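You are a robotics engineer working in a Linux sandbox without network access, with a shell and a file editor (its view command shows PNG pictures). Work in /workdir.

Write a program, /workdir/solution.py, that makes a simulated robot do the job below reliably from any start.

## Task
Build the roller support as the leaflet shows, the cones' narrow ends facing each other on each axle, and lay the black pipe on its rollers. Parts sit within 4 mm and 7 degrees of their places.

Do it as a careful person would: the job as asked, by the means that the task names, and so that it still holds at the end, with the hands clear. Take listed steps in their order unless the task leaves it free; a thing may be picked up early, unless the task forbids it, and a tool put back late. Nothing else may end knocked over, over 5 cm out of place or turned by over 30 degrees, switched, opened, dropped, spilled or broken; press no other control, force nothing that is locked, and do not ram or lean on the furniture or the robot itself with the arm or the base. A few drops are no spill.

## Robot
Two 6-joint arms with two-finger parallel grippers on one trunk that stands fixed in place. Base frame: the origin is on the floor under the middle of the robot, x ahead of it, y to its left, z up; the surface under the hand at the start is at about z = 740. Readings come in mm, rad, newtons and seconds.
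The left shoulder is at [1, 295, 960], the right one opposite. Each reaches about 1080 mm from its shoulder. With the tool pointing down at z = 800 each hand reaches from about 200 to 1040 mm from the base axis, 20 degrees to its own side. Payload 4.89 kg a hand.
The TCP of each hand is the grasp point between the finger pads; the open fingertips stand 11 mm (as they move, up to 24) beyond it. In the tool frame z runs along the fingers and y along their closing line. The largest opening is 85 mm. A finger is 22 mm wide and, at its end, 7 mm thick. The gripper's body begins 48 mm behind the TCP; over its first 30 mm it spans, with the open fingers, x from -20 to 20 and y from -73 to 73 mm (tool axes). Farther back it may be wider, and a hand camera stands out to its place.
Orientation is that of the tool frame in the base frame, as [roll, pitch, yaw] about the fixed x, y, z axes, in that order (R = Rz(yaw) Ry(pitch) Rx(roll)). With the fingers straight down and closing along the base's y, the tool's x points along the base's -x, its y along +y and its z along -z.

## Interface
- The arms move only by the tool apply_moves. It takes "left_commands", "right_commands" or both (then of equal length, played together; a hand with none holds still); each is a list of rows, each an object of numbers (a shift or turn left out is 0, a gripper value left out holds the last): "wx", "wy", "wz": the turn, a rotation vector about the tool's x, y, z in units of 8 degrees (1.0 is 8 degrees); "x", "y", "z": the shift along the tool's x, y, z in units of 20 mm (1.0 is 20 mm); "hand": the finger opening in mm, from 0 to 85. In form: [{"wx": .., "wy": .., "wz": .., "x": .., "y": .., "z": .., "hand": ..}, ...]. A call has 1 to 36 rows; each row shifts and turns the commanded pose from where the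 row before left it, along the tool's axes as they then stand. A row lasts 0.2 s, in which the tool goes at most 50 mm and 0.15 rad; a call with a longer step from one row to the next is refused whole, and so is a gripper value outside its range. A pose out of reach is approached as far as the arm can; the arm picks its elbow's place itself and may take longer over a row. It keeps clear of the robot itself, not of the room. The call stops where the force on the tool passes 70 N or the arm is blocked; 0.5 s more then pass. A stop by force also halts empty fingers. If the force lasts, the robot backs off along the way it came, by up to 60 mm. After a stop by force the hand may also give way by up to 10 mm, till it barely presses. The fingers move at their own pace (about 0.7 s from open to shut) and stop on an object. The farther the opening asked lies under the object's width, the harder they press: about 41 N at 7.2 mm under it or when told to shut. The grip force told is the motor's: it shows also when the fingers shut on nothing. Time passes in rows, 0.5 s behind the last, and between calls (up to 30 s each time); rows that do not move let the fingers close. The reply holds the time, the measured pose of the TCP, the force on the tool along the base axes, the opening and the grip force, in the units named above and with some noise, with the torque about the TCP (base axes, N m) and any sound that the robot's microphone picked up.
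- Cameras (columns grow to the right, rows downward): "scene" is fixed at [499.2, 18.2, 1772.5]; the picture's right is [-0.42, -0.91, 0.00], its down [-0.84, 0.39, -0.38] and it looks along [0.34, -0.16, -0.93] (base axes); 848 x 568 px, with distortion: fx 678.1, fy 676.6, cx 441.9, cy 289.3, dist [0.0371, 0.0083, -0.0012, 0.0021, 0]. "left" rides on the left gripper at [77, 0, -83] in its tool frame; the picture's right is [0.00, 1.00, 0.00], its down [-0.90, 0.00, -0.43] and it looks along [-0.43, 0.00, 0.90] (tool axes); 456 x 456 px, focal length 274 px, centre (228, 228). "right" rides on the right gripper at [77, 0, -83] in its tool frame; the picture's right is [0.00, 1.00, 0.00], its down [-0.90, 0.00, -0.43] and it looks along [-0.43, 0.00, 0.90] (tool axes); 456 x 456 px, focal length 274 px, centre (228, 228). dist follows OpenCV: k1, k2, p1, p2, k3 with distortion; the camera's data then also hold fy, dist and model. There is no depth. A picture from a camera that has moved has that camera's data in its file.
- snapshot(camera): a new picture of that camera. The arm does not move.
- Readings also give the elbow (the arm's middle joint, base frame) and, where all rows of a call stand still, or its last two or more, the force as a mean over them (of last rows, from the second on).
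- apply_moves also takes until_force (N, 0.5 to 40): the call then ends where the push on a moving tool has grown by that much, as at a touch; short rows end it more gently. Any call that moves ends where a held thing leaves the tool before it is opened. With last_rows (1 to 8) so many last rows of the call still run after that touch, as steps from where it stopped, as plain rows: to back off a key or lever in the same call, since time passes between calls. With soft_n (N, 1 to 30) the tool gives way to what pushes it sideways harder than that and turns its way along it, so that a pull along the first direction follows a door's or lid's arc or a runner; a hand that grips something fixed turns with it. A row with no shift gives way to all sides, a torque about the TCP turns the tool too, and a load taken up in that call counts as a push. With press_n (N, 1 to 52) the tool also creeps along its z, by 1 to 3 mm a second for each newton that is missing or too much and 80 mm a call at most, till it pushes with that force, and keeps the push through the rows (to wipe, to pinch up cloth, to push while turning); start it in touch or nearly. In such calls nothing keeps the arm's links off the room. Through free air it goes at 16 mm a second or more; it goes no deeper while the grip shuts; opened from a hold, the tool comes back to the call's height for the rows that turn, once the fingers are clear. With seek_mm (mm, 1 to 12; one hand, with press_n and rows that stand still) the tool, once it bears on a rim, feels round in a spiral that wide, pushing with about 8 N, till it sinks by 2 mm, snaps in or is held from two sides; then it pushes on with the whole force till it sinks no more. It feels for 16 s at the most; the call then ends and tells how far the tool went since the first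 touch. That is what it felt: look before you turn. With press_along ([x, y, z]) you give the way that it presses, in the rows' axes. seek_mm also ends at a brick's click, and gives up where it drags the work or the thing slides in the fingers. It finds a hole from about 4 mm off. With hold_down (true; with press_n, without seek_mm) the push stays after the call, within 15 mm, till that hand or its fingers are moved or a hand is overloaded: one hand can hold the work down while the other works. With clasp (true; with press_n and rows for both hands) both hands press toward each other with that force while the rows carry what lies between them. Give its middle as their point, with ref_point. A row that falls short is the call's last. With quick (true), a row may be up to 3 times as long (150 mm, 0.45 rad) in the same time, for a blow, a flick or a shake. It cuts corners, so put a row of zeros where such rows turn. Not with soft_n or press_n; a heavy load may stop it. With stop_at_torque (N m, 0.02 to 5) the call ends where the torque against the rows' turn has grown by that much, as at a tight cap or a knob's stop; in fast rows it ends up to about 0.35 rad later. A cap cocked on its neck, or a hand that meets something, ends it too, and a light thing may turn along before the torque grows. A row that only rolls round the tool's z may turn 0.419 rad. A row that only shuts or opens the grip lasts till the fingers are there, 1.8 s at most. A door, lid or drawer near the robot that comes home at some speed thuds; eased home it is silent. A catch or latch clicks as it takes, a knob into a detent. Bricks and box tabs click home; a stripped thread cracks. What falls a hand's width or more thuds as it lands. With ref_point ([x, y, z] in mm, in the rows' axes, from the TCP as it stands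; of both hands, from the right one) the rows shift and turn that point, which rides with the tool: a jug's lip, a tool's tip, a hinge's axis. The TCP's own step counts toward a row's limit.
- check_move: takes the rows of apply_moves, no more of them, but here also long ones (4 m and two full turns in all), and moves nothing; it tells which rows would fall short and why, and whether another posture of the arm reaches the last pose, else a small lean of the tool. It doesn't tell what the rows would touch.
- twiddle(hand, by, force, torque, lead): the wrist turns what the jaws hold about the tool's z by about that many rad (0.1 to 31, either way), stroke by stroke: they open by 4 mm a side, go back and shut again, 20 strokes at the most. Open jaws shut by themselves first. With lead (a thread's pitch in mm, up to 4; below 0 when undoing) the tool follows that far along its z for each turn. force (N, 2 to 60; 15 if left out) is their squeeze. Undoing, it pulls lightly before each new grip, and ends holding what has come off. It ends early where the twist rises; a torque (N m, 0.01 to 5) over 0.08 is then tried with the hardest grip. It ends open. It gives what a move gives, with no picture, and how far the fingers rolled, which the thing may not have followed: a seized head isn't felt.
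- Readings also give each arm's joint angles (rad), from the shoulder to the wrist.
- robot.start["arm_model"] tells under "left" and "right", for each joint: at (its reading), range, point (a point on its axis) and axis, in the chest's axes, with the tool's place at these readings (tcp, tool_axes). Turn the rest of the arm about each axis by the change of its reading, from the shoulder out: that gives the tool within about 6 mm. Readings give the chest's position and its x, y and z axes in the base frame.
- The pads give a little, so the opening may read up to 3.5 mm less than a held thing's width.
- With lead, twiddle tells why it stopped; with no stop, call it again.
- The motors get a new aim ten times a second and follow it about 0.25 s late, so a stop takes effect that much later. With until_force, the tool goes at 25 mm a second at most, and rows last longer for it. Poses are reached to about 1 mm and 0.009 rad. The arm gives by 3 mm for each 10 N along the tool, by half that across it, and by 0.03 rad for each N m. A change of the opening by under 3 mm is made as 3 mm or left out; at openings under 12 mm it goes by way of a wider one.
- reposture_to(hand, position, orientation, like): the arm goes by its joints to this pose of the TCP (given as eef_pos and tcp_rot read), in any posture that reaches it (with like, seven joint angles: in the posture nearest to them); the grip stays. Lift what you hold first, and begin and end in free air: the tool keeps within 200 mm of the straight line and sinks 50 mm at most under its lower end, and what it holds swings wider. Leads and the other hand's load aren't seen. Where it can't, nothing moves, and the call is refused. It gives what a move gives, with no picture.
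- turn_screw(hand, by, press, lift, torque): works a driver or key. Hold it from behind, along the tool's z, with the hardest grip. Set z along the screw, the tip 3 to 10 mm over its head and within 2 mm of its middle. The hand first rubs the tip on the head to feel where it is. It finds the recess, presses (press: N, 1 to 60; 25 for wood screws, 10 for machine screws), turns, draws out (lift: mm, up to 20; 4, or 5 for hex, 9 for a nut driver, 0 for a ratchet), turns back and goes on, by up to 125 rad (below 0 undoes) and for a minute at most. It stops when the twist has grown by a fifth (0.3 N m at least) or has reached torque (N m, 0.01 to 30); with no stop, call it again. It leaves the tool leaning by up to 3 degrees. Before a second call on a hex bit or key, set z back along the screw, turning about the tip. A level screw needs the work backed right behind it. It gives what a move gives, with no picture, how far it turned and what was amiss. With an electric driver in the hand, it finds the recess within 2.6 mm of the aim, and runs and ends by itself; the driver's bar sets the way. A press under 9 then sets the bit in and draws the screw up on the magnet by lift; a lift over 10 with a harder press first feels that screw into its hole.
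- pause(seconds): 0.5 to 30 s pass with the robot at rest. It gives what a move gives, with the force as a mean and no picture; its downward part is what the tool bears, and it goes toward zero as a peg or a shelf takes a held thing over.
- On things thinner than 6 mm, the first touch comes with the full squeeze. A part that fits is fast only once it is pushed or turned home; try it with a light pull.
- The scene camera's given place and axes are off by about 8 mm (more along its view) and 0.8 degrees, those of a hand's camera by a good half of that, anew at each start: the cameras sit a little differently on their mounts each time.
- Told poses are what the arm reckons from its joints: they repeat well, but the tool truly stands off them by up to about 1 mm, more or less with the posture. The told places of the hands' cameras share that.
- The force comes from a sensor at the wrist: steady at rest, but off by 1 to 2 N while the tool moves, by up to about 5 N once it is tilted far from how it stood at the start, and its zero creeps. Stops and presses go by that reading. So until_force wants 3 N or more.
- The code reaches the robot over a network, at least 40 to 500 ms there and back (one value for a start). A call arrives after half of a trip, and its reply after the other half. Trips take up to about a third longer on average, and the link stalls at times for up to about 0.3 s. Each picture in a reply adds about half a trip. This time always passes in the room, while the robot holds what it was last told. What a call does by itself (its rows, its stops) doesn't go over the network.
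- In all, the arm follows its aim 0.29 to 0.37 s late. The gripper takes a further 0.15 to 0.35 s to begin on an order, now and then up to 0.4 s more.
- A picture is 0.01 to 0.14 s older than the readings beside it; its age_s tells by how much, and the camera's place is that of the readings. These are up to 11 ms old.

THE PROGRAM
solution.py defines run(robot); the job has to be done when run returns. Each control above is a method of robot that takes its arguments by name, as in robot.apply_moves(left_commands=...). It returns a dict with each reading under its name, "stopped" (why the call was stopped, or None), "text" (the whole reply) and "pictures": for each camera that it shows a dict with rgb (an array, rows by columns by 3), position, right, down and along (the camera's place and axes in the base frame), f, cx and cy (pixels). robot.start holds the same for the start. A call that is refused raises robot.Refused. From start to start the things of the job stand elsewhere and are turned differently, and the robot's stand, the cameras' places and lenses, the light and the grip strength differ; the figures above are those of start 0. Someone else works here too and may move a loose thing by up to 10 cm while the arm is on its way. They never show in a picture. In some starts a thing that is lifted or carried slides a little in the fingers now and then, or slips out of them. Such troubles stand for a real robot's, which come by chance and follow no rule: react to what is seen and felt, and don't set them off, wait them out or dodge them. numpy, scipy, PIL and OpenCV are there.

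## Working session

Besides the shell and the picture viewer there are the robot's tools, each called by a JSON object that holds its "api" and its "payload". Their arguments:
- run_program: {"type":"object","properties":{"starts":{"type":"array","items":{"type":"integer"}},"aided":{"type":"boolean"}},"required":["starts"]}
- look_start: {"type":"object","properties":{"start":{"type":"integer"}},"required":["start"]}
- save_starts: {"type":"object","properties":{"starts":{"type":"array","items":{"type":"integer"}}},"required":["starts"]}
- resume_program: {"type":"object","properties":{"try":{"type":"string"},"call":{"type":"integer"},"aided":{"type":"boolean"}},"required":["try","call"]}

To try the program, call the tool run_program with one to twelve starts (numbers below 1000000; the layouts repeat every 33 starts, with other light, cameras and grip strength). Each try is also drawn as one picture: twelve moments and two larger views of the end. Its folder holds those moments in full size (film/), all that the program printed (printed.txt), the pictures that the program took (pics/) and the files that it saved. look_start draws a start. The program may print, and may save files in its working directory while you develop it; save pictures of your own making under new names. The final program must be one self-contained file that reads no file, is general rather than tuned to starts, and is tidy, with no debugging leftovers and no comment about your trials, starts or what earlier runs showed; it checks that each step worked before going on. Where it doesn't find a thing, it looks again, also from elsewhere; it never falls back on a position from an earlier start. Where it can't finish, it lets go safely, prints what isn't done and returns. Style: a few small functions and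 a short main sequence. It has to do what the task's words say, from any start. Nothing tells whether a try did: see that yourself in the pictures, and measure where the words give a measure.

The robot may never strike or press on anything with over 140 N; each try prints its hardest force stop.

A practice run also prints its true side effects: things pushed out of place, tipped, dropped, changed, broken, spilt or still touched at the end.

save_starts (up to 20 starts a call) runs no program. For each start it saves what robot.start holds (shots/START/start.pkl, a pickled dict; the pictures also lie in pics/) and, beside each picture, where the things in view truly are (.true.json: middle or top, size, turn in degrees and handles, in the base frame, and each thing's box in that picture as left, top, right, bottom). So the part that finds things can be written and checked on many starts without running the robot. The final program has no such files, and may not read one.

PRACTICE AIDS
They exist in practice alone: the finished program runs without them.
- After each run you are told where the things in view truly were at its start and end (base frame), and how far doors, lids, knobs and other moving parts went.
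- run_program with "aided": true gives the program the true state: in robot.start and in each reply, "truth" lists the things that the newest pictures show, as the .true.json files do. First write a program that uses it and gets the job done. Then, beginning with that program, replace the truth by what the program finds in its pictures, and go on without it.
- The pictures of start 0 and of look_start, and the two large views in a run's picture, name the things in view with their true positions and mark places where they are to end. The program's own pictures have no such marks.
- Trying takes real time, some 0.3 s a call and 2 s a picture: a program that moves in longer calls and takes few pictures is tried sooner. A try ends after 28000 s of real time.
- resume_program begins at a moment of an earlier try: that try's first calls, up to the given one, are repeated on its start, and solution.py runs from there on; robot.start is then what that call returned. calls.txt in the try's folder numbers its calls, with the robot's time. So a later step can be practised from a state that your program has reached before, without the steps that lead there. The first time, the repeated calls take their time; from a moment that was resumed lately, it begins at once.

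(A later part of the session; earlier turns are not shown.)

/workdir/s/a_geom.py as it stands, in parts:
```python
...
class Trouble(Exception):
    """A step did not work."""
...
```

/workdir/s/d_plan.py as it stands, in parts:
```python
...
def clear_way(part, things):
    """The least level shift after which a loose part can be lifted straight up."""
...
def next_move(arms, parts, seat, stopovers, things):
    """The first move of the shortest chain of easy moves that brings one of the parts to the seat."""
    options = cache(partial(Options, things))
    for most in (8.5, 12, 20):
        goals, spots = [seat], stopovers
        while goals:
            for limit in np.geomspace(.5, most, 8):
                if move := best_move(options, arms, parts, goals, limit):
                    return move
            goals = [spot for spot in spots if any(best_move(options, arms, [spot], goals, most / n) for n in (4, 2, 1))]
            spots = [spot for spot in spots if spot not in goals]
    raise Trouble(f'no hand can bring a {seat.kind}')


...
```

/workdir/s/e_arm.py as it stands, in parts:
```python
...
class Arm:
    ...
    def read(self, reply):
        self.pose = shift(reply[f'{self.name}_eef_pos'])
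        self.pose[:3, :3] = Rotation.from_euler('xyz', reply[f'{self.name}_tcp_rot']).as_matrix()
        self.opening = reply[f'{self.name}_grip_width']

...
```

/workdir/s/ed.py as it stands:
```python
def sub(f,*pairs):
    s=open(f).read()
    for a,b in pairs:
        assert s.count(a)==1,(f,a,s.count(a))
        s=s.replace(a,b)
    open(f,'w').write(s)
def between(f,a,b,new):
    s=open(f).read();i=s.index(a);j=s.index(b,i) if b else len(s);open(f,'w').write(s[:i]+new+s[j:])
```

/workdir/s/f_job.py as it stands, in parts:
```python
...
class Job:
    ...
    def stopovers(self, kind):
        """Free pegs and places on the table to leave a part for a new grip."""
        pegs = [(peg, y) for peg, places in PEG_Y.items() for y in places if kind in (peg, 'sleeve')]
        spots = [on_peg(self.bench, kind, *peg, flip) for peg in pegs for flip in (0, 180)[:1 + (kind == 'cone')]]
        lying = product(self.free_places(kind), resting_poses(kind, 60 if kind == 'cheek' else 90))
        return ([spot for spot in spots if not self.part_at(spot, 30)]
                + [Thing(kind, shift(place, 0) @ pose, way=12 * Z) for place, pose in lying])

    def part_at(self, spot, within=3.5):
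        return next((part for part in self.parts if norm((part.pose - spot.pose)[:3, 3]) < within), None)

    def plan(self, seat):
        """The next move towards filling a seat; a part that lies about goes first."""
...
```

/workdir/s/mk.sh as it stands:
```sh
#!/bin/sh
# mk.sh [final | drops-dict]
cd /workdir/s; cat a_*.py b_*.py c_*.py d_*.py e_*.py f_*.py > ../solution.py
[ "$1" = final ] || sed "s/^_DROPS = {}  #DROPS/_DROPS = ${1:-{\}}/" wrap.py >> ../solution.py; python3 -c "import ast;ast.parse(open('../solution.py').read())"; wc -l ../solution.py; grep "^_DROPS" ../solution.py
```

```bash
cd /workdir/s; cat e_arm.py; cat f_job.py
```

```text
# ---------------------------------------------------------------- moving

class Arm:
    """One arm with its camera; aim is the pose that it was last told."""

    def __init__(self, robot, name, room, things):
        self.robot, self.name, self.room, self.things = robot, name, room, things
        self.side, self.mount, self.white = 1 if name == 'left' else -1, np.eye(4), None
        self.load, self.hold, self.parked, self.failures = None, None, False, []
        self.read(robot.start)
        self.aim = self.pose

    def read(self, reply):
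        self.pose = shift(reply[f'{self.name}_eef_pos'])
        self.pose[:3, :3] = Rotation.from_euler('xyz', reply[f'{self.name}_tcp_rot']).as_matrix()
        self.opening = reply[f'{self.name}_grip_width']

    def picture(self):
        return self.robot.snapshot(camera=self.name)['pictures'][self.name]

    def look(self):
        return View(self, self.picture())

    def send(self, rows, goal, **options):
        """Play rows that lead to goal; returns whether they ran to their end."""
        for first in range(0, len(rows), 36):
            reply = self.robot.apply_moves(**{f'{self.name}_commands': rows[first:first + 36]}, **options)
            self.read(reply)
            if stopped := reply['stopped'] or 'leant' in reply['text']:
                break
        miss, twist = offset(goal, self.pose)
        arrived, soft = not stopped and norm(miss) < 3 and norm(twist) < 2, 'soft_n' in options
        self.aim = goal @ nudge(.3 * np.r_[miss, twist]) if arrived and not soft else self.pose
        if self.load and (self.opening < 2 or 'left the tool' in str(stopped)):
            raise Missing(self.unload())
        return arrived or soft and not stopped

    def move(self, *goals, step=45, opening=None, **options):
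        """Go straight from goal to goal, by so many mm a row; returns whether the way was free."""
        rows, pose = [], self.aim
        for goal in goals:
            way, twist = offset(pose, goal)
            count = int(max(norm(way) / step, norm(twist) / 8.3)) + 1
            for done in range(count):
                values = np.r_[turn(twist, -done / count)[:3, :3] @ way / 20, twist / 8] / count
                rows.append(dict(zip(('x', 'y', 'z', 'wx', 'wy', 'wz'), values.tolist())))
            pose = goal
        if opening is not None:
            rows[0]['hand'] = opening
        self.parked = False
        return self.send(rows + [{'x': 0}] * ('soft_n' not in options), pose, **options)

    def approach(self, *goals, force=10):
        """Go slowly and stop at a touch; returns whether the last goal was reached."""
        self.move(*goals, step=5, until_force=force)
        return norm((self.pose - goals[-1])[:3, 3]) < 2.5

    def feel(self, way, step, force):
        """Go straight, giving way sideways, till the force stops it; returns whether the way was free."""
        return self.move(shift(way) @ self.aim, step=step, until_force=force, soft_n=2)

    def grip(self, opening):
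        self.send([{'hand': opening}, {'x': 0}], self.aim)

    def unload(self, holder=None, way=(0, 0, 0)):
        part, self.load = self.load, None
        part.settle(part.pose, holder, way)
        return part

    def withdraw(self):
        """Take the empty hand up and away from the work."""
        if raised(self, self.aim)[2, 3] > self.aim[2, 3] + 1:
            self.move(self.aim @ shift(0, 0, -BACK), step=15)
        self.move(raised(self, self.aim), opening=85)

    def let_go(self, holder=None, way=(0, 0, 0)):
        self.unload(holder, way)
        self.grip(self.hold.opening)
        self.withdraw()

    def set_down(self):
        """Lower the load till it touches, and leave it; that always works."""
        self.feel(Z * (TABLE - 5 - apply(self.load.pose, self.load.corners)[:, 2].min()), 1.5, 5)
        self.let_go()
        return True

    def slide_home(self, seat):
        """Feel the load in along a seat's way, slowly where it enters and where it ends, and leave it there.

        Returns whether it went well on; if not, it is drawn out again.
        """
        out, length, stops = unit(seat.way_out), norm(seat.way), 0
        depth = length
        for _ in range(6):
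            mark, step = next(leg for leg in ((length - 15, 1), (4, 4.5), (-10, 1)) if depth > leg[0] + 1)
            free = self.feel(out * (mark - depth), step, 8)
            way = (self.load.pose - seat.pose)[:3, 3]
            depth, astray, stops = way @ out, norm(np.cross(way, out)) > 6, stops + (not free)
            if astray or stops == 3 or depth < (-8 if free else 3):
                break
        if free or astray or depth > length / 2:
            self.feel(out * (length - depth), 4.5, 20)
            return False
        self.let_go(seat.holder, seat.way)
        return True


# ---------------------------------------------------------------- the job

class Job:
    def __init__(self, robot):
        self.bench, self.chair, self.cheek = (Thing(kind, np.eye(4)) for kind in ('bench', 'chair', 'cheek'))
        self.room, self.things = Thing('room', np.eye(4), self.bench), []
        self.parts, self.seats = stock(self.bench) + [self.cheek], leaflet(self.chair)
        self.arms = self.left, self.right = [Arm(robot, name, self.room, self.things) for name in ('left', 'right')]

    # -- getting about

    def park(self, arm):
        if not arm.parked:
            rest = pointing((400, 340 * arm.side, 1000), -Z)
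            arm.parked = arm.move(*route(arm, rest)[0] if self.things else sweep(arm.side, arm.aim, rest))

    def travel(self, arm, goal):
        """Go over the things to a goal, with the other arm out of the way; returns whether it got there."""
        self.park(self.left if arm is self.right else self.right)
        path, cost = route(arm, goal)
        return cost < np.inf and arm.move(*path, step=12 if arm.load else 45)

    def views(self, arm, targets):
        """Pictures from the given targets, distances and angles of the last joint, as far as they are in reach."""
        poses = [viewpoint(arm, *target) for target in targets]
        return [arm.look() for pose in poses if pose is not None and self.travel(arm, pose)]

    def on_bench(self, *place):
        return apply(self.bench.pose, np.array(place))

    # -- finding things

    def find_bench(self):
        arm, views = self.right, []
        self.park(self.left)
        self.things += [self.bench, self.room] + self.parts[:-1]
        for y in (-150, -320, 20):
            arm.move(*sweep(arm.side, arm.aim, pointing((640, y, 1040), (.25, 0, -1))), opening=85)
            picture = arm.picture()
            arm.white = whiteness([picture])
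            views.append(View(arm, picture))
            if Search(views, self.bench, self.things).run() > .3:
                self.bench.local[2, 3] = TABLE
                return views
        raise Trouble('the racks were not found')

    def survey(self):
        """Find the bench, the chair and the cheek, and calibrate both hands' cameras on them."""
        views = self.find_bench()
        views += self.views(self.right, [(self.on_bench(-60, y, 0), 280, 0) for y in (-250, 270)])
        self.calibrate(views, 3, 1)
        self.left.white = self.right.white
        for thing in (self.chair, self.cheek):
            self.things.append(thing)
            if Search(views, thing, self.things).run() < .3:
                self.find_again(self.right, thing)
        close = [(apply(self.chair.pose, np.array([-70, 0, 30])), 150, roll) for roll in (-130, -10, 110)]
        self.calibrate(views + self.views(self.right, close), 3, 1)
        spots = [((-150, 270, 20), -110), ((-40, 250, 30), 0), ((-100, 150, 30), 110)]
        views = self.views(self.left, [(self.on_bench(*spot), 170, roll) for spot, roll in spots] + close[::-1])
        self.left.white = self.right.white * whiteness([{'rgb': view.rgb} for view in views])
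        for view in views:
            view.rgb *= self.right.white / self.left.white
        self.calibrate(views, 1, 0)

    def calibrate(self, views, level, yaw):
        for reach in (16, 4):
            free = {thing: play(thing, level, yaw=yaw) for thing in self.things if not thing.holder}
            shares = fit(views, self.things, free, reach, calibrate=True)
        if shares[self.bench] < .3:
            raise Trouble(f'the {views[0].arm.name} camera could not be calibrated')

    def freedom(self, thing, wide):
        """How far a thing, and what holds it, may be from where it is believed to be."""
        if thing is self.bench:
            return {thing: play(thing, 3 if wide else 1)}
        if thing.holder:
            return {thing: slack(thing, wide), **self.freedom(thing.holder, wide)}
        return {thing: play(thing, 8, yaw=5) if wide else play(thing, .5, yaw=.2)}

    def measure(self, view, thing):
        """Correct a thing's pose by a picture; returns whether it is about where it was."""
        results = [(.25, False, {})]
        for wide in (False, True):
            free = self.freedom(thing, wide)
            before = {other: other.local for other in free}
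            share = fit([view], self.things, free, 14 if wide else 5)[thing]
            results.append((share - .12 * wide, True, {other: other.local for other in free}))
            for other in free:
                other.local = before[other]
        _, found, poses = max(results, key=lambda result: result[0])
        for other in poses:
            other.local = poses[other]
        return found

    def search(self, arm, thing, target, distance, rolls):
        """Look at a target from several sides; returns how surely the thing was found."""
        views = self.views(arm, [(target, distance, roll) for roll in rolls])
        spots = [spot for spot in self.seats + stock(self.bench)
                 if spot.kind == thing.kind and norm((spot.pose[:3, 3] - target)[:2]) < 150]
        return Search(views, thing, self.things).run(spots) if len(views) > 1 else 0

    def find_again(self, arm, thing):
        """Look for a thing where it was, then all over the table, and measure it from close by."""
        last = thing.pose[:3, 3] * (1, 1, 0) + TABLE * Z
        places = [self.on_bench(x, y, 0) for x, y in ((-100, 0), (-100, -280), (90, -350), (-100, 280), (90, 330))]
        for place in 2 * [last, *sorted(places, key=lambda place: norm(place - last))]:
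            eye = arm if arm.load else self.left if place[1] > self.bench.pose[1, 3] + 150 else self.right
            if self.search(eye, thing, place, 230, (-60, 50)) > .25:
                middle = apply(thing.pose, thing.corners.mean(0))
                if self.search(eye, thing, middle, 170 if thing is self.chair else 120, (-100, -10, 80)) > .4:
                    return
        raise Trouble(f'the {thing.kind} is lost')

    # -- choosing what to do

    def free_places(self, kind):
        """The two roomiest places on the table."""
        standing = [thing for thing in self.things if thing is not self.room and thing.holder not in self.arms]
        places = apply(self.bench.pose, np.array(list(product(range(-220, -60, 20), range(-340, 341, 20), [3]))))
        space = gap(places[:, None], standing, within=110 if kind in ('cheek', 'pipe') else 70) - .03 * abs(places[:, 1])
        first = places[space.argmax()]
        return first[:2], places[np.argmax(space - 100 * (norm(places - first, axis=1) < 200)), :2]

    def stopovers(self, kind):
        """Free pegs and places on the table to leave a part for a new grip."""
        pegs = [(peg, y) for peg, places in PEG_Y.items() for y in places if kind in (peg, 'sleeve')]
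        spots = [on_peg(self.bench, kind, *peg, flip) for peg in pegs for flip in (0, 180)[:1 + (kind == 'cone')]]
        lying = product(self.free_places(kind), resting_poses(kind, 60 if kind == 'cheek' else 90))
        return ([spot for spot in spots if not self.part_at(spot, 30)]
                + [Thing(kind, shift(place, 0) @ pose, way=12 * Z) for place, pose in lying])

    def part_at(self, spot, within=3.5):
        return next((part for part in self.parts if norm((part.pose - spot.pose)[:3, 3]) < within), None)

    def plan(self, seat):
        """The next move towards filling a seat; a part that lies about goes first."""
        fitted = [self.part_at(other) for other in self.seats[:self.seats.index(seat)]]
        parts = [part for part in self.parts if part.kind == seat.kind and part not in fitted]
        strays = [part for part in parts if part.holder is not self.bench][:1]
        things = [thing for thing in self.things if thing not in strays]
        if strays and not strays[0].holder:
            strays[0].way = clear_way(strays[0], things)
        return next_move(self.arms, strays or parts, seat, self.stopovers(seat.kind), things)

    # -- handling

    def take(self, move):
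        """Grip a part and draw it out of its place."""
        arm, part, hold = move.arm, move.part, move.hold
        tool, home = part.pose @ move.pick @ move.grip, (part.holder, part.way)
        if self.travel(arm, raised(arm, tool @ shift(0, 0, -BACK))):
            if not self.measure(arm.look(), part):
                raise Missing(part)
            tool = part.pose @ move.pick @ move.grip
            back, out = tool @ shift(0, 0, -BACK), shift(part.way_out) @ tool
            arm.move(raised(arm, back), opening=hold.opening)
            if arm.approach(back, tool):
                arm.grip(0)
                if abs(arm.opening - hold.width + 1) < 3:
                    part.settle(part.pose @ move.pick, arm)
                    arm.load, arm.hold, part.local[1, 3] = part, hold, 0
                    if arm.move(out, raised(arm, out), step=5, until_force=20) or arm.pose[2, 3] > out[2, 3] + 40:
                        return
                    arm.approach(out if arm.pose[2, 3] > out[2, 3] + 3 else tool, tool)
                    arm.unload(*home)
                arm.grip(hold.opening)
        arm.failures.append(tool)
        raise Missing(part)

    def line_up(self, arm, seat, drop):
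        """Bring the load to where a seat's way begins, checking both by sight; returns whether that worked."""
        if not self.travel(arm, raised(arm, entry(arm, seat, drop))):
            return False
        view = arm.look()
        follow_load(view, self.things)
        if seat.holder and not self.measure(view, seat.holder) and seat.holder is self.chair:
            return False
        arm.approach(raised(arm, entry(arm, seat, drop)), entry(arm, seat, drop))
        follow_load(arm.look(), self.things)
        return True

    def insert(self, arm, seat, drop):
        """Leave the load on a seat, trying a little to each side that the camera judges poorly; returns whether it went."""
        part, local = arm.load, arm.load.local
        unsure = unit(np.cross(arm.pose[:3, :3].T @ unit(seat.way_out), Y) + .1 * Z)
        for error in (0, 2.5, -2.5, 5, -5):
            part.local = shift(error * unsure) @ local
            if not arm.approach(entry(arm, seat, drop)):
                break
            if arm.slide_home(seat) if seat.holder else arm.set_down():
                return True
        part.local = local
        return False

    def put(self, arm, seat):
        """Bring the load to a seat and look whether it stays there; returns False if it is still in the hand."""
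        part, drop = arm.load, best_drop(arm, seat)
        if drop is None:
            return False
        if not (self.line_up(arm, seat, drop) and self.insert(arm, seat, drop)):
            arm.failures.append(seat.pose @ drop @ inv(part.local))
            return False
        if not self.measure(arm.look(), part) or seat.holder and not self.part_at(seat, 3):
            raise Missing(part)
        return True

    def deliver(self, arm, seat):
        """Bring the load to a seat; where that fails twice, lay it on the table for a new grip."""
        for _ in range(2):
            if self.put(arm, seat):
                return
            self.find_again(arm, self.chair)
        tilt = shift(-seat.pose[:3, 3]) @ seat.pose
        for place, yaw in product(self.free_places(seat.kind), range(0, 360, 45)):
            if self.put(arm, Thing(seat.kind, shift(place, TABLE + 60) @ turn(Z, yaw) @ tilt, way=12 * Z)):
                return
        raise Trouble(f'no place was found to lay the {seat.kind} down')

    def fill(self, seat):
        """Work till a part sits on a seat."""
        for _ in range(10):
            move = self.plan(seat)
            try:
                self.take(move)
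                self.deliver(move.arm, move.seat)
            except Missing as missing:
                move.arm.withdraw()
                self.find_again(move.arm, self.chair)
                self.find_again(move.arm, missing.thing)
            if self.part_at(seat):
                return
        raise Trouble(f'a {seat.kind} could not be fitted')

    def finish(self):
        """Empty the hands and take them away from the work."""
        for arm in self.arms:
            with suppress(Missing):
                if arm.load:
                    arm.set_down()
            self.park(arm)


def run(robot):
    job, done = Job(robot), 0
    try:
        job.survey()
        for seat in job.seats:
            job.fill(seat)
            done += 1
    except (Trouble, robot.Refused) as trouble:
        print(f'Stopped, as {trouble}. Not fitted:', ', '.join(seat.kind for seat in job.seats[done:]))
    job.finish()
```

```bash
cd /workdir/s; cat wrap.py; cat chk.py; cat dev.py; cat t17.py; cat t19.py; cat t3.py; cat pv.py; cat ed.py
```

```text
# ================= development wrapper
import pickle as _pk, time as _tm, traceback as _tb
np.set_printoptions(precision=1, suppress=True, linewidth=200, formatter={'float': lambda x: '0' if abs(x) < .05 else f'{x:.1f}'})
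_LOG, _S = [], {'t': 0, 'n': 0, 'job': None, 'truth': None}
_DROPS = {}  #DROPS
def _log(*a): _LOG.append(f"{_S['t']:6.1f} c{_S['n']} " + ' '.join(map(str, a)))
def _v(T): return np.r_[T[:3, 3], Rotation.from_matrix(T[:3, :3]).as_rotvec(degrees=True)]
class _Robot:
    def __init__(s, r): s.r, s.start, s.Refused, s.k = r, r.start, r.Refused, 0
    def __getattr__(s, n): return getattr(s.r, n)
    def apply_moves(s, **kw):
        r = s.r.apply_moves(**kw); _S['t'] = r['time_s']; _S['n'] += 1
        h = 'left' if 'left_commands' in kw else 'right'
        if r['stopped']: _log('  STOP', h, r['stopped'][11:70], r[h + '_eef_pos'], 'F', r[h + '_force'], 'w', r[h + '_grip_width'])
        snd = [l[:150] for l in r['text'].split('\n') if 'sound' in l.lower() or 'heard' in l.lower() or 'thud' in l or 'leant' in l]
        if snd: _log('  SOUND', snd)
        _S['reply'] = r
        return r
    def snapshot(s, camera):
        r = s.r.snapshot(camera=camera); _S['n'] += 1; _S['truth'] = r.get('truth'); _S['pic'] = s.k
        job = _S['job']; d = {k: v for k, v in {**_S['reply'], **r}.items() if k != 'pictures'}; p = dict(r['pictures'][camera])
        p['rgb'] = cv2.imencode('.png', p['rgb'])[1]; d.update(pic=p, cam=camera, state=_state())
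        _pk.dump(d, open(f'v_{s.k:03d}.pkl', 'wb')); s.k += 1
        return r
def _state():
    j = _S['job']; T = j.things
    return dict(things=[(t.kind, t.local, t.holder.name if t.holder in j.arms else T.index(t.holder) if t.holder else None, t.way) for t in T], arms={a.name: (a.mount, a.white) for a in j.arms})
_NAMES = {'sleeve': 'spacer sleeve', 'cone': 'cone roller', 'pin': 'linch pin', 'cheek': 'front cheek', 'pipe': 'heating pipe', 'chair': 'roller chair'}
def _err(t):
    c = apply(t.pose, (t.corners.min(0) + t.corners.max(0)) / 2)
    L = [x for x in _S['truth'] or [] if x['name'] == _NAMES.get(t.kind)]
    if not L: return ''
    x = min(L, key=lambda x: norm(c - x['centre'])); return f"err{c - x['centre']} tilt{x['tilt']}/{np.degrees(np.arccos(np.clip(t.pose[2, 0 if t.kind not in ('chair', 'cheek') else 2], -1, 1))):.0f}"
_fit = fit; _Q = {'quiet': 0}
def fit(views, things, free, *a, **k):
    b = {t: t.local for t in free}; r = _fit(views, things, free, *a, **k)
    t = list(free)[0]; _Q.setdefault('all', []).append(f"{r[t]:.2f}{_v(inv(b[t]) @ t.local)}")
    if not _Q['quiet']:
        _log(f"  fit p{_S['pic']}", ' | '.join(f"{t.kind} {r[t]:.2f} {_v(inv(b[t]) @ t.local)} {_err(t)}" for t in free), f'mount {_v(views[0].arm.mount)}' if k.get('calibrate') else '')
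    return r
_search = Search.run
def _search2(self, *a, **k):
    _Q['quiet'] += 1; t0 = _tm.process_time(); r = _search(self, *a, **k); _Q['quiet'] -= 1; t = self.thing
    _log(f"  search p{_S['pic']}", t.kind, f'{r:.2f}', _v(t.pose), t.holder and t.holder.kind, _err(t), f'{_tm.process_time() - t0:.1f}s'); return r
Search.run = _search2
_follow = follow_load
def follow_load(view, things):
    _Q['quiet'] += 1; _Q['all'] = []; t = view.arm.load; b = t.local; r = _follow(view, things); _Q['quiet'] -= 1
    _log(f"  held p{_S['pic']} {t.kind}", _Q['all'][0], len(_Q['all']), f"SLID {_v(t.local @ inv(b))[3:]} {(t.local - b)[:3, 3]}" if r else '', _err(t)); return r
def _patch(cls, name):
    f = getattr(cls, name)
    def g(self, *a, **k):
        t0 = _tm.process_time()
        if name == 'measure': _Q['all'] = []; _Q['quiet'] += 1
        if name == 'slide_home': _S['slide'] = a[0]
        if name == 'let_go' and a and _S.get('slide'):
            s = _S['slide']; _log('  home F', _S['reply'][self.name + '_force'], 'off', s.holder.pose[:3, :3].T @ (self.load.pose - s.pose)[:3, 3], 'axis', s.pose[:3, :3].T @ self.load.pose[:3, 0])
        if name == 'line_up' and _DROPS: _drop(self, *a)
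        try: r = f(self, *a, **k)
        except Trouble as e:
            if not getattr(e, 'told', 0): _log(' TROUBLE in', name, type(e).__name__, e); e.told = 1
            raise
        if name == 'measure':
            _Q['quiet'] -= 1; _log(f"  see p{_S['pic']} {a[1].kind}", ' '.join(_Q['all']), '->', _err(a[1]), '' if r else 'TROUBLE not seen')
        if name == 'plan': _log(f"PLAN {r.part.kind} {r.arm.name} cost {r.cost:.1f} hold {HOLDS[r.part.kind].index(r.hold)} from {r.part.pose[:3, 3]} to {r.seat.pose[:3, 3]} held {_v(inv(r.grip))[:3]} axis {inv(r.grip)[:3, 0]} {_tm.process_time() - t0:.1f}s")
        if name == 'feel': _log('  feel', r, a[0], 'F', _S['reply'][self.name + '_force']) if not r else 0
        if name in ('slide_home', 'line_up', 'approach', 'travel') and not r: _log(' TROUBLE', name, 'False')
        return r
    setattr(cls, name, g)
for _n in [n for n, f in vars(Job).items() if callable(f) and n[0] != '_']: _patch(Job, _n)
for _n in ('slide_home', 'let_go', 'approach'): _patch(Arm, _n)
def _drop(job, arm, seat, drop):
    """Forced drop on the way: open the hand at a random point of the carry."""
    key = job.seats.index(seat) if seat in job.seats else None
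    if not _DROPS.get(key) or (key, 'done') in _S: return
    _S[key, 'done'] = 1; rng = np.random.default_rng(int(abs(job.chair.pose[0, 3]) * 1000) + key)
    if rng.random() > _DROPS[key]: return
    path = route(arm, raised(arm, shift(seat.way_out) @ seat.pose @ drop @ inv(arm.load.local)))[0]
    job.park(job.left if arm is job.right else job.right)
    arm.move(*path[:rng.integers(1, len(path))], step=12); _log('DROP', arm.load.kind, 'at', arm.load.pose[:3, 3])
    part = arm.unload(); arm.grip(arm.hold.opening); raise Missing(part)
_init = Job.__init__
def _init2(self, robot): _S['job'] = self; _init(self, robot)
Job.__init__ = _init2
_run = run
def run(robot):
    try: _run(_Robot(robot))
    except Exception: _log(_tb.format_exc()); print(_tb.format_exc()[-300:])
    try:
        r = robot.snapshot(camera='scene'); _pk.dump(dict(state=_state(), truth=r.get('truth')), open('end.pkl', 'wb'))
    except Exception: pass
    open('log.txt', 'w').write('\n'.join(_LOG) + '\n')
# chk.py run... : final state against the seats, and the notable log lines
exec(open('/workdir/s/dev.py').read())
import re
NAMES={'sleeve':'spacer sleeve','cone':'cone roller','pin':'linch pin','cheek':'front cheek','pipe':'heating pipe'}
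def judge(truth):
    T={}
    for t in truth: T.setdefault(t['name'],[]).append(t)
    if 'roller chair' not in T: return 'chair not seen'
    c=Thing('chair',chair_pose(T['roller chair'][0]));out=[];ok=True
    for s in leaflet(c):
        p=apply(s.pose,(s.corners.min(0)+s.corners.max(0))/2);L=T.get(NAMES[s.kind],[])
        t=min(L,key=lambda t:norm(p-t['centre'])) if L else None
        d=norm(p-t['centre']) if t else 99
        if s.kind=='pin' and t: out.append(f"{d:.1f}/{180-t.get('tilt',180)}")
        elif s.kind in('pipe','cheek') and t: out.append(f"{d:.1f}/{(t['yaw']-T['roller chair'][0]['yaw']+90*(s.kind=='cheek'))%180-90:.0f}")
        else: out.append(f'{d:.1f}')
        ok&=d<3.8
    return ('OK  ' if ok else 'BAD ')+' '.join(out)
def story(d):
    """one short token for each event"""
    o=[]
    for l in open(d+'/log.txt'):
        w=l.split();t=float(w[0]) if w and re.fullmatch(r'[\d.]+',w[0]) else 0
        if 'PLAN' in l:
            o.append(f"\n  {w[0]} {w[3]} {w[4][0].upper()}{w[6]}"+(f'h{w[8]}' if w[8]!='0' else '')+('' if re.search(r'to \[\S+ \S+ (795.0|795.7|802.0|835.7)\]',l) else '>via'))
        elif 'DROP' in l: o.append('DROP')
        elif 'left the tool' in l: o.append('SLIP')
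        elif 'SLID' in l: o.append('slid'+l[l.index('err'):].strip())
        elif 'SOUND' in l: o.append('leant' if 'leant' in l else 'snd')
        elif 'not seen' in l: o.append(f'unseen:{w[3]}:{w[4]}')
        elif 'TROUBLE' in l and 'False' in l: o.append('!'+w[3])
        elif 'TROUBLE' in l: o.append('X'+w[4])
        elif 'search' in l and t>100 and (w[4]!='chair' or float(w[5])<.5):
            e=re.search(r'err\[(.*?)\] tilt(\S+)',l);o.append(f"[{w[3]} {w[4]} {w[5]}"+(f" e{norm(np.array(e[1].split(),float)):.0f} t{e[2]}" if e else '')+']')
        elif 'Error' in l: o.append(l.strip())
    return '\n'.join(x for x in ' '.join(o).split('\n') if len(x.split())>3)
if __name__=='__main__':
  for a in sys.argv[1:]:
    for d in sorted(glob.glob(f'/workdir/runs/{int(a):03d}_*'),key=lambda d:int(d.split('start')[1])):
        try: e=pickle.load(open(d+'/end.pkl','rb'));j=judge(e['truth']) if e['truth'] else 'unaided'
        except Exception as x: j=repr(x)
        print('==',d.split('/')[-1],j,open(d+'/printed.txt').read()[-100:].strip());print(story(d))
import pickle,sys,time,glob,json,os
sys.path.insert(0,'/workdir/w')
from mont import mont
for f in sorted(glob.glob('/workdir/s/[a-f]_*.py')): exec(compile(open(f).read(),f,'exec'))
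np.set_printoptions(precision=2,suppress=True,linewidth=170)
class FakeArm:
    def __init__(s,mount=None,white=(1,1,1)): s.mount=np.eye(4) if mount is None else mount; s.white=np.array(white,float)
def posed(d,h):
    T=shift(d[h+'_eef_pos']);T[:3,:3]=Rotation.from_euler('xyz',d[h+'_tcp_rot']).as_matrix();return T
def oldview(arm,run,n):
    d=pickle.load(open(glob.glob(f'/workdir/runs/{run}_*/v_{n}.pkl')[0],'rb'));h=d['cam']
    arm.pose=posed(d,h);arm.opening=d[h+'_grip_width'];v=View(arm,d['pic']);v.name=h;v.d=d;return v
def draw(v,things,only=None,s=2,hand=True,reach=2):
    im=cv2.resize(np.clip(v.rgb[...,::-1],0,255).astype(np.uint8),None,fx=s,fy=s,interpolation=cv2.INTER_CUBIC)
    for t in only or things:
        P,o,f,b=v.outline(t,things)
        if not len(P): continue
        e,w=v.edges(P,o,f,b,reach)
        for u,ee,ww in zip(v.project(P),e,w):
            cv2.circle(im,tuple(np.round((u+.5)*s-.5).astype(int).tolist()),0 if s<3 else 1,(0,255,0) if ww>0 and abs(ee)<1 else (255,0,255),-1)
    if hand:
        for so in v.hand.solids:
            cv2.polylines(im,[cv2.convexHull(np.round((v.project(apply(v.hand.pose,so.corners))+.5)*s).astype(np.int32))],True,(255,200,0),1)
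    return im
def show(T): return f'{T[:3,3]} {Rotation.from_matrix(T[:3,:3]).as_euler("xyz",degrees=True)}'
ON_TABLE_=[20,20,1,.1,.1,10]
def truth0(i):
    T={}
    for t in json.load(open(f'/workdir/shots/{i}/pics/000_scene.true.json'))['things']: T.setdefault(t['name'],[]).append(t)
    return T
def chair_pose(t):
    T=shift(*t['centre'][:2],740)@turn(Z,t['yaw']+90);return T@shift(74,0,0)
def cheek_pose(t): return shift(*t['centre'][:2],785)@turn(Z,t['yaw']+180)@shift(0,-14,0)
def world(i):
    T=truth0(i);o=np.array(T['heating pipe'][0]['centre'])-[716,-410,770]
    bench=Thing('bench',shift(896.5+o[0],-140+o[1],740));room=Thing('room',np.eye(4),bench)
    chair=Thing('chair',chair_pose(T['roller chair'][0]));cheek=Thing('cheek',cheek_pose(T['front cheek'][0]))
    return bench,room,chair,stock(bench)+[cheek]
def lean(T): return np.degrees(np.arccos(-T[2,2]))
def rundir(run): return glob.glob("/workdir/runs/%03d_start%s"%(int(str(run).split(".")[0]),(str(run)+".*").split(".")[1]))[0]
def load(run,k):
    """view and things as they were just before picture k"""
    d=pickle.load(open(f'{rundir(run)}/v_{k:03d}.pkl','rb'));d['pic']['rgb']=cv2.imdecode(d['pic']['rgb'],1);h=d['cam']
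    arms={n:FakeArm(m,w if w is not None else (1,1,1)) for n,(m,w) in d['state']['arms'].items()}
    for n,a in arms.items(): a.pose=posed(d,n);a.opening=d[n+'_grip_width'];a.side=1 if n=='left' else -1;a.name=n;a.aim=a.pose;a.load=None
    T=[Thing(k_,l,None,w) for k_,l,_,w in d['state']['things']]
    for t,(_,_,hd,_) in zip(T,d['state']['things']): t.holder=arms[hd] if isinstance(hd,str) else None if hd is None else T[hd]
    v=View(arms[h],d['pic']);v.d=d;v.arms=arms;return v,T
# coverage of rescue plans: t17.py seed count [kinds]
exec(open('/workdir/s/t3.py').read().split("\nif __name__")[0])
def case(n,kinds=None):
    rng=np.random.default_rng(n);i=int(rng.integers(33));j=fakejob(i)
    while True:
        k=int(rng.integers(12))
        if not kinds or j.seats[k].kind in kinds: break
    order={'sleeve':[1,2,0,3],'cone':[5,4,6,7],'cheek':[11],'pin':[8,9],'pipe':[10]}
    for seat in j.seats[:k]:
        j.parts[order[seat.kind].pop(0)].settle(seat.pose,j.chair,seat.way)
    seat=j.seats[k];p=j.parts[order[seat.kind][0]];a=p.pose[:3,3]+p.way_out;b=seat.pose[:3,3]+seat.way_out
    others=[t for t in j.things if t is not p];R=list(resting_poses(p.kind,15))
    tilts=RESTING_TILTS.get(p.kind,[0*Y]);w={'sleeve':[.55,.45],'cone':[.1,.6,.3],'pin':[.95,.05],'cheek':[.35,.6,.025,.025],'pipe':[1]}[p.kind]
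    for _ in range(200):
        t=np.clip(rng.uniform(-.8,1.05),0,1);c=(a+t*(b-a)+rng.normal(size=3)*30)*(1,1,0);ti=rng.choice(len(w),p=w)
        pose=turn(Z,rng.uniform(0,360))@turn(tilts[ti])@shift(-p.solids[0].corners.mean(0))
        pose=shift(c+(TABLE-apply(pose,p.corners)[:,2].min())*Z)@pose
        l=apply(inv(j.bench.pose),c)
        if not(-275<l[0]<60 and -490<l[1]<445): continue
        grid=np.vstack([p.corners]+[g[(g@s.normals.T<s.limits+.1).all(1)] for s in p.solids for g in [np.array(list(product(*np.linspace(s.low,s.high,9).T)))]])
        for h in (0,6,10):
            if gap(apply(shift(0,0,h)@pose,grid),others)>-.2:
                if h and gap(apply(shift(0,0,h-1)@pose,p.corners.mean(0)[None]*0+p.solids[0].corners.mean(0))*(1,1,0)+(TABLE+h-1)*Z,others)>0: break
                p.settle(shift(0,0,h)@pose);return j,seat,p,f'{n} L{i} s{k} {p.kind} t{ti} h{h} b{l[:2].round()} c{apply(inv(j.chair.pose),c)[:2].round()}'
if __name__=='__main__':
  for n in map(int,sys.argv[1].split(',')) if ',' in sys.argv[1] else range(int(sys.argv[1]),int(sys.argv[1])+int(sys.argv[2])):
    j,seat,p,txt=case(n,sys.argv[3:]);t0=time.time();r=solve(j,seat);k=j.seats.index(seat)
    last=max(i for i,s in enumerate(j.seats) if s.kind==p.kind)
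    if r=='NONE' and last>k:
        for s in j.seats[k:last]: [q for q in j.parts if q.kind==s.kind and q.holder is j.bench][0].settle(s.pose,j.chair,s.way)
        r+=' later:'+solve(j,j.seats[last])
    print(txt,r,f'{time.time()-t0:.0f}s',flush=True)
exec(open('/workdir/s/t17.py').read().split("\nif __name__")[0])
def pick(j,p,things):
    best=(np.inf,)
    for arm in j.arms:
      for hi,h in enumerate(HOLDS[p.kind]):
        o=Options(things,arm,h,p,False);o.work_out(np.full(len(o.grips),99.));c=o.least+grips(p.kind,h)[1]
        if c.min()<best[0]: r=c.argmin();best=(round(c.min(),1),arm.name,hi,round(lean(p.pose@o.turns[o.cost[r].argmin()]@o.grips[r])))
    return best
for n in map(int,sys.argv[1].split(',')):
    j,seat,p,txt=case(n,sys.argv[2:]);T=[t for t in j.things if t is not p];p.way=clear_way(p,T)
    o=f'{txt} yaw {np.degrees(np.arctan2(p.pose[1,0],p.pose[0,0])):.0f} way {p.way.round()} pick {pick(j,p,T)}'
    w=p.way;p.way=3*Z;o+=f' | noway {pick(j,p,T)}';p.way=w
    o+=f' | only bench {pick(j,p,[j.bench,j.room])}'
    print(o.replace('np.float64',''),flush=True)
exec(open('/workdir/s/dev.py').read())
def fakejob(i):
    j=Job.__new__(Job);j.bench,j.room,j.chair,j.parts=world(i);j.things=[j.bench,j.room,j.chair]+j.parts;j.cheek=j.parts[-1]
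    j.arms=j.left,j.right=[FakeArm(),FakeArm()]
    for a,s in zip(j.arms,(1,-1)): a.side,a.room,a.failures,a.name,a.load,a.things=s,j.room,[],'L' if s>0 else 'R',None,j.things
    j.seats=leaflet(j.chair);return j
def solve(j,seat):
    out=''
    for n in range(5):
        try: m=j.plan(seat)
        except Trouble: return out+'NONE'
        out+=f"{m.arm.name}{HOLDS[seat.kind].index(m.hold) or ''}:{m.cost:.1f}d{fingertip(m.hold.width)-(inv(m.grip)@np.r_[m.hold.middle,1])[2]:.0f}"
        if m.seat is seat: m.part.settle(seat.pose,j.chair,seat.way);return out
        if not m.seat.holder: m.part.settle(m.seat.pose);out+='>table>'
        else: m.part.settle(m.seat.pose,j.bench,m.seat.way);out+='>peg>'
    return out+'LOOP'
if __name__=='__main__':
  for i in map(int,sys.argv[1:]):
    j=fakejob(i);out=[];t0=time.time()
    for seat in j.seats:
        r=solve(j,seat);out.append(r)
        if not j.part_at(seat):
            p=[p for p in j.parts if p.kind==seat.kind and p.holder is not j.chair][0];p.settle(seat.pose,j.chair,seat.way)
    print(i,f'{time.time()-t0:.0f}s',' '.join(out),flush=True)
# pv.py cols scale run:k ...   (k+ : overlay of the model known before the picture)
exec(open('/workdir/s/dev.py').read())
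ims=[]
for a in sys.argv[3:]:
    r,k=a.split(':');v,T=load(r,int(k.rstrip('+')));im=draw(v,T if k.endswith('+') else [],s=float(sys.argv[2]),hand=False)
    cv2.putText(im,a,(4,16),0,.5,(0,255,255),1);ims.append(im)
mont(ims,int(sys.argv[1]))
def sub(f,*pairs):
    s=open(f).read()
    for a,b in pairs:
        assert s.count(a)==1,(f,a,s.count(a))
        s=s.replace(a,b)
    open(f,'w').write(s)
def between(f,a,b,new):
    s=open(f).read();i=s.index(a);j=s.index(b,i) if b else len(s);open(f,'w').write(s[:i]+new+s[j:])
```

View /workdir/start0/pics/000_scene.png

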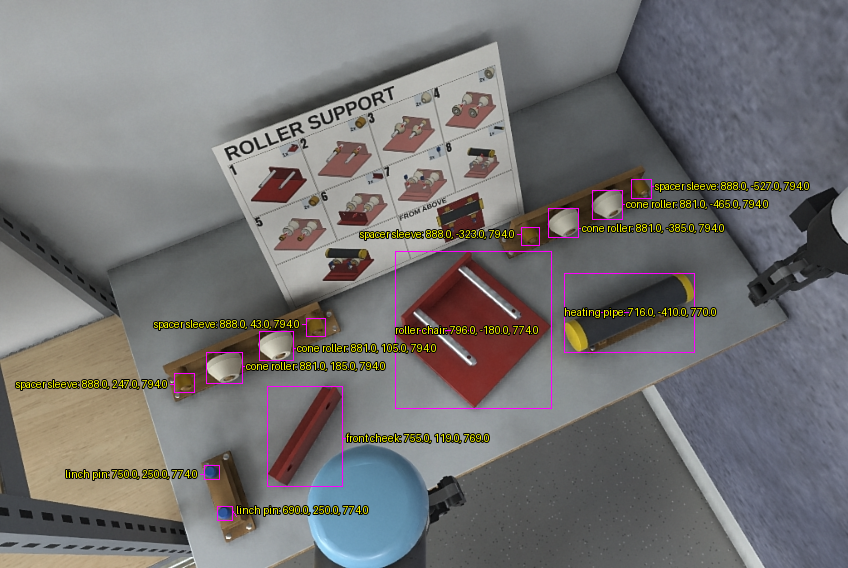

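```bash
cd /workdir/s; python3 - <<'E'
exec(open('ed.py').read())
between('f_job.py','    def plan(self, seat):','    # -- handling','''    def plan(self, seat):
        """The next move towards filling a seat; a part that lies about goes first."""
        fitted = [self.part_at(other) for other in self.seats[:self.seats.index(seat)]]
        parts = [part for part in self.parts if part.kind == seat.kind and part not in fitted]
        groups = [[part] for part in parts if part.holder is not self.bench]
        for group in groups + [[part for part in parts if part.holder is self.bench]]:
            things = [thing for thing in self.things if [thing] != group]
            for part in group:
                part.way = part.way if part.holder else clear_way(part, things)
            if move := group and next_move(self.arms, group, seat, self.stopovers(seat.kind), things):
                return move
        raise Trouble(f'no hand can bring a {seat.kind}')

''')
sub('d_plan.py',("    raise Trouble(f'no hand can bring a {seat.kind}')\n",""),('that brings one of the parts to the seat."""','that brings one of the parts to the seat, or None."""'))
E
./mk.sh; timeout 500 python3 t3.py 0 1
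```

```text
1251 ../solution.py
_DROPS = {}
0 15s R:1.9d20 R:2.7d20 R:0.3d20 R:0.1d26 R:2.6d15 L:2.3d15 R:2.6d20 R:8.2d7>peg>R:2.1d26 R:0.4d26 R:3.2d11 L:3.8d10 R:1.0d20
1 11s R:1.9d20 L:2.8d20 R:0.3d20 R:0.2d26 L:0.6d20 L:1.9d15 R:2.6d20 R:8.2d7>peg>R:2.2d26 R:0.6d26 L:2.4d10 L:2.7d11 R:1.0d20
```

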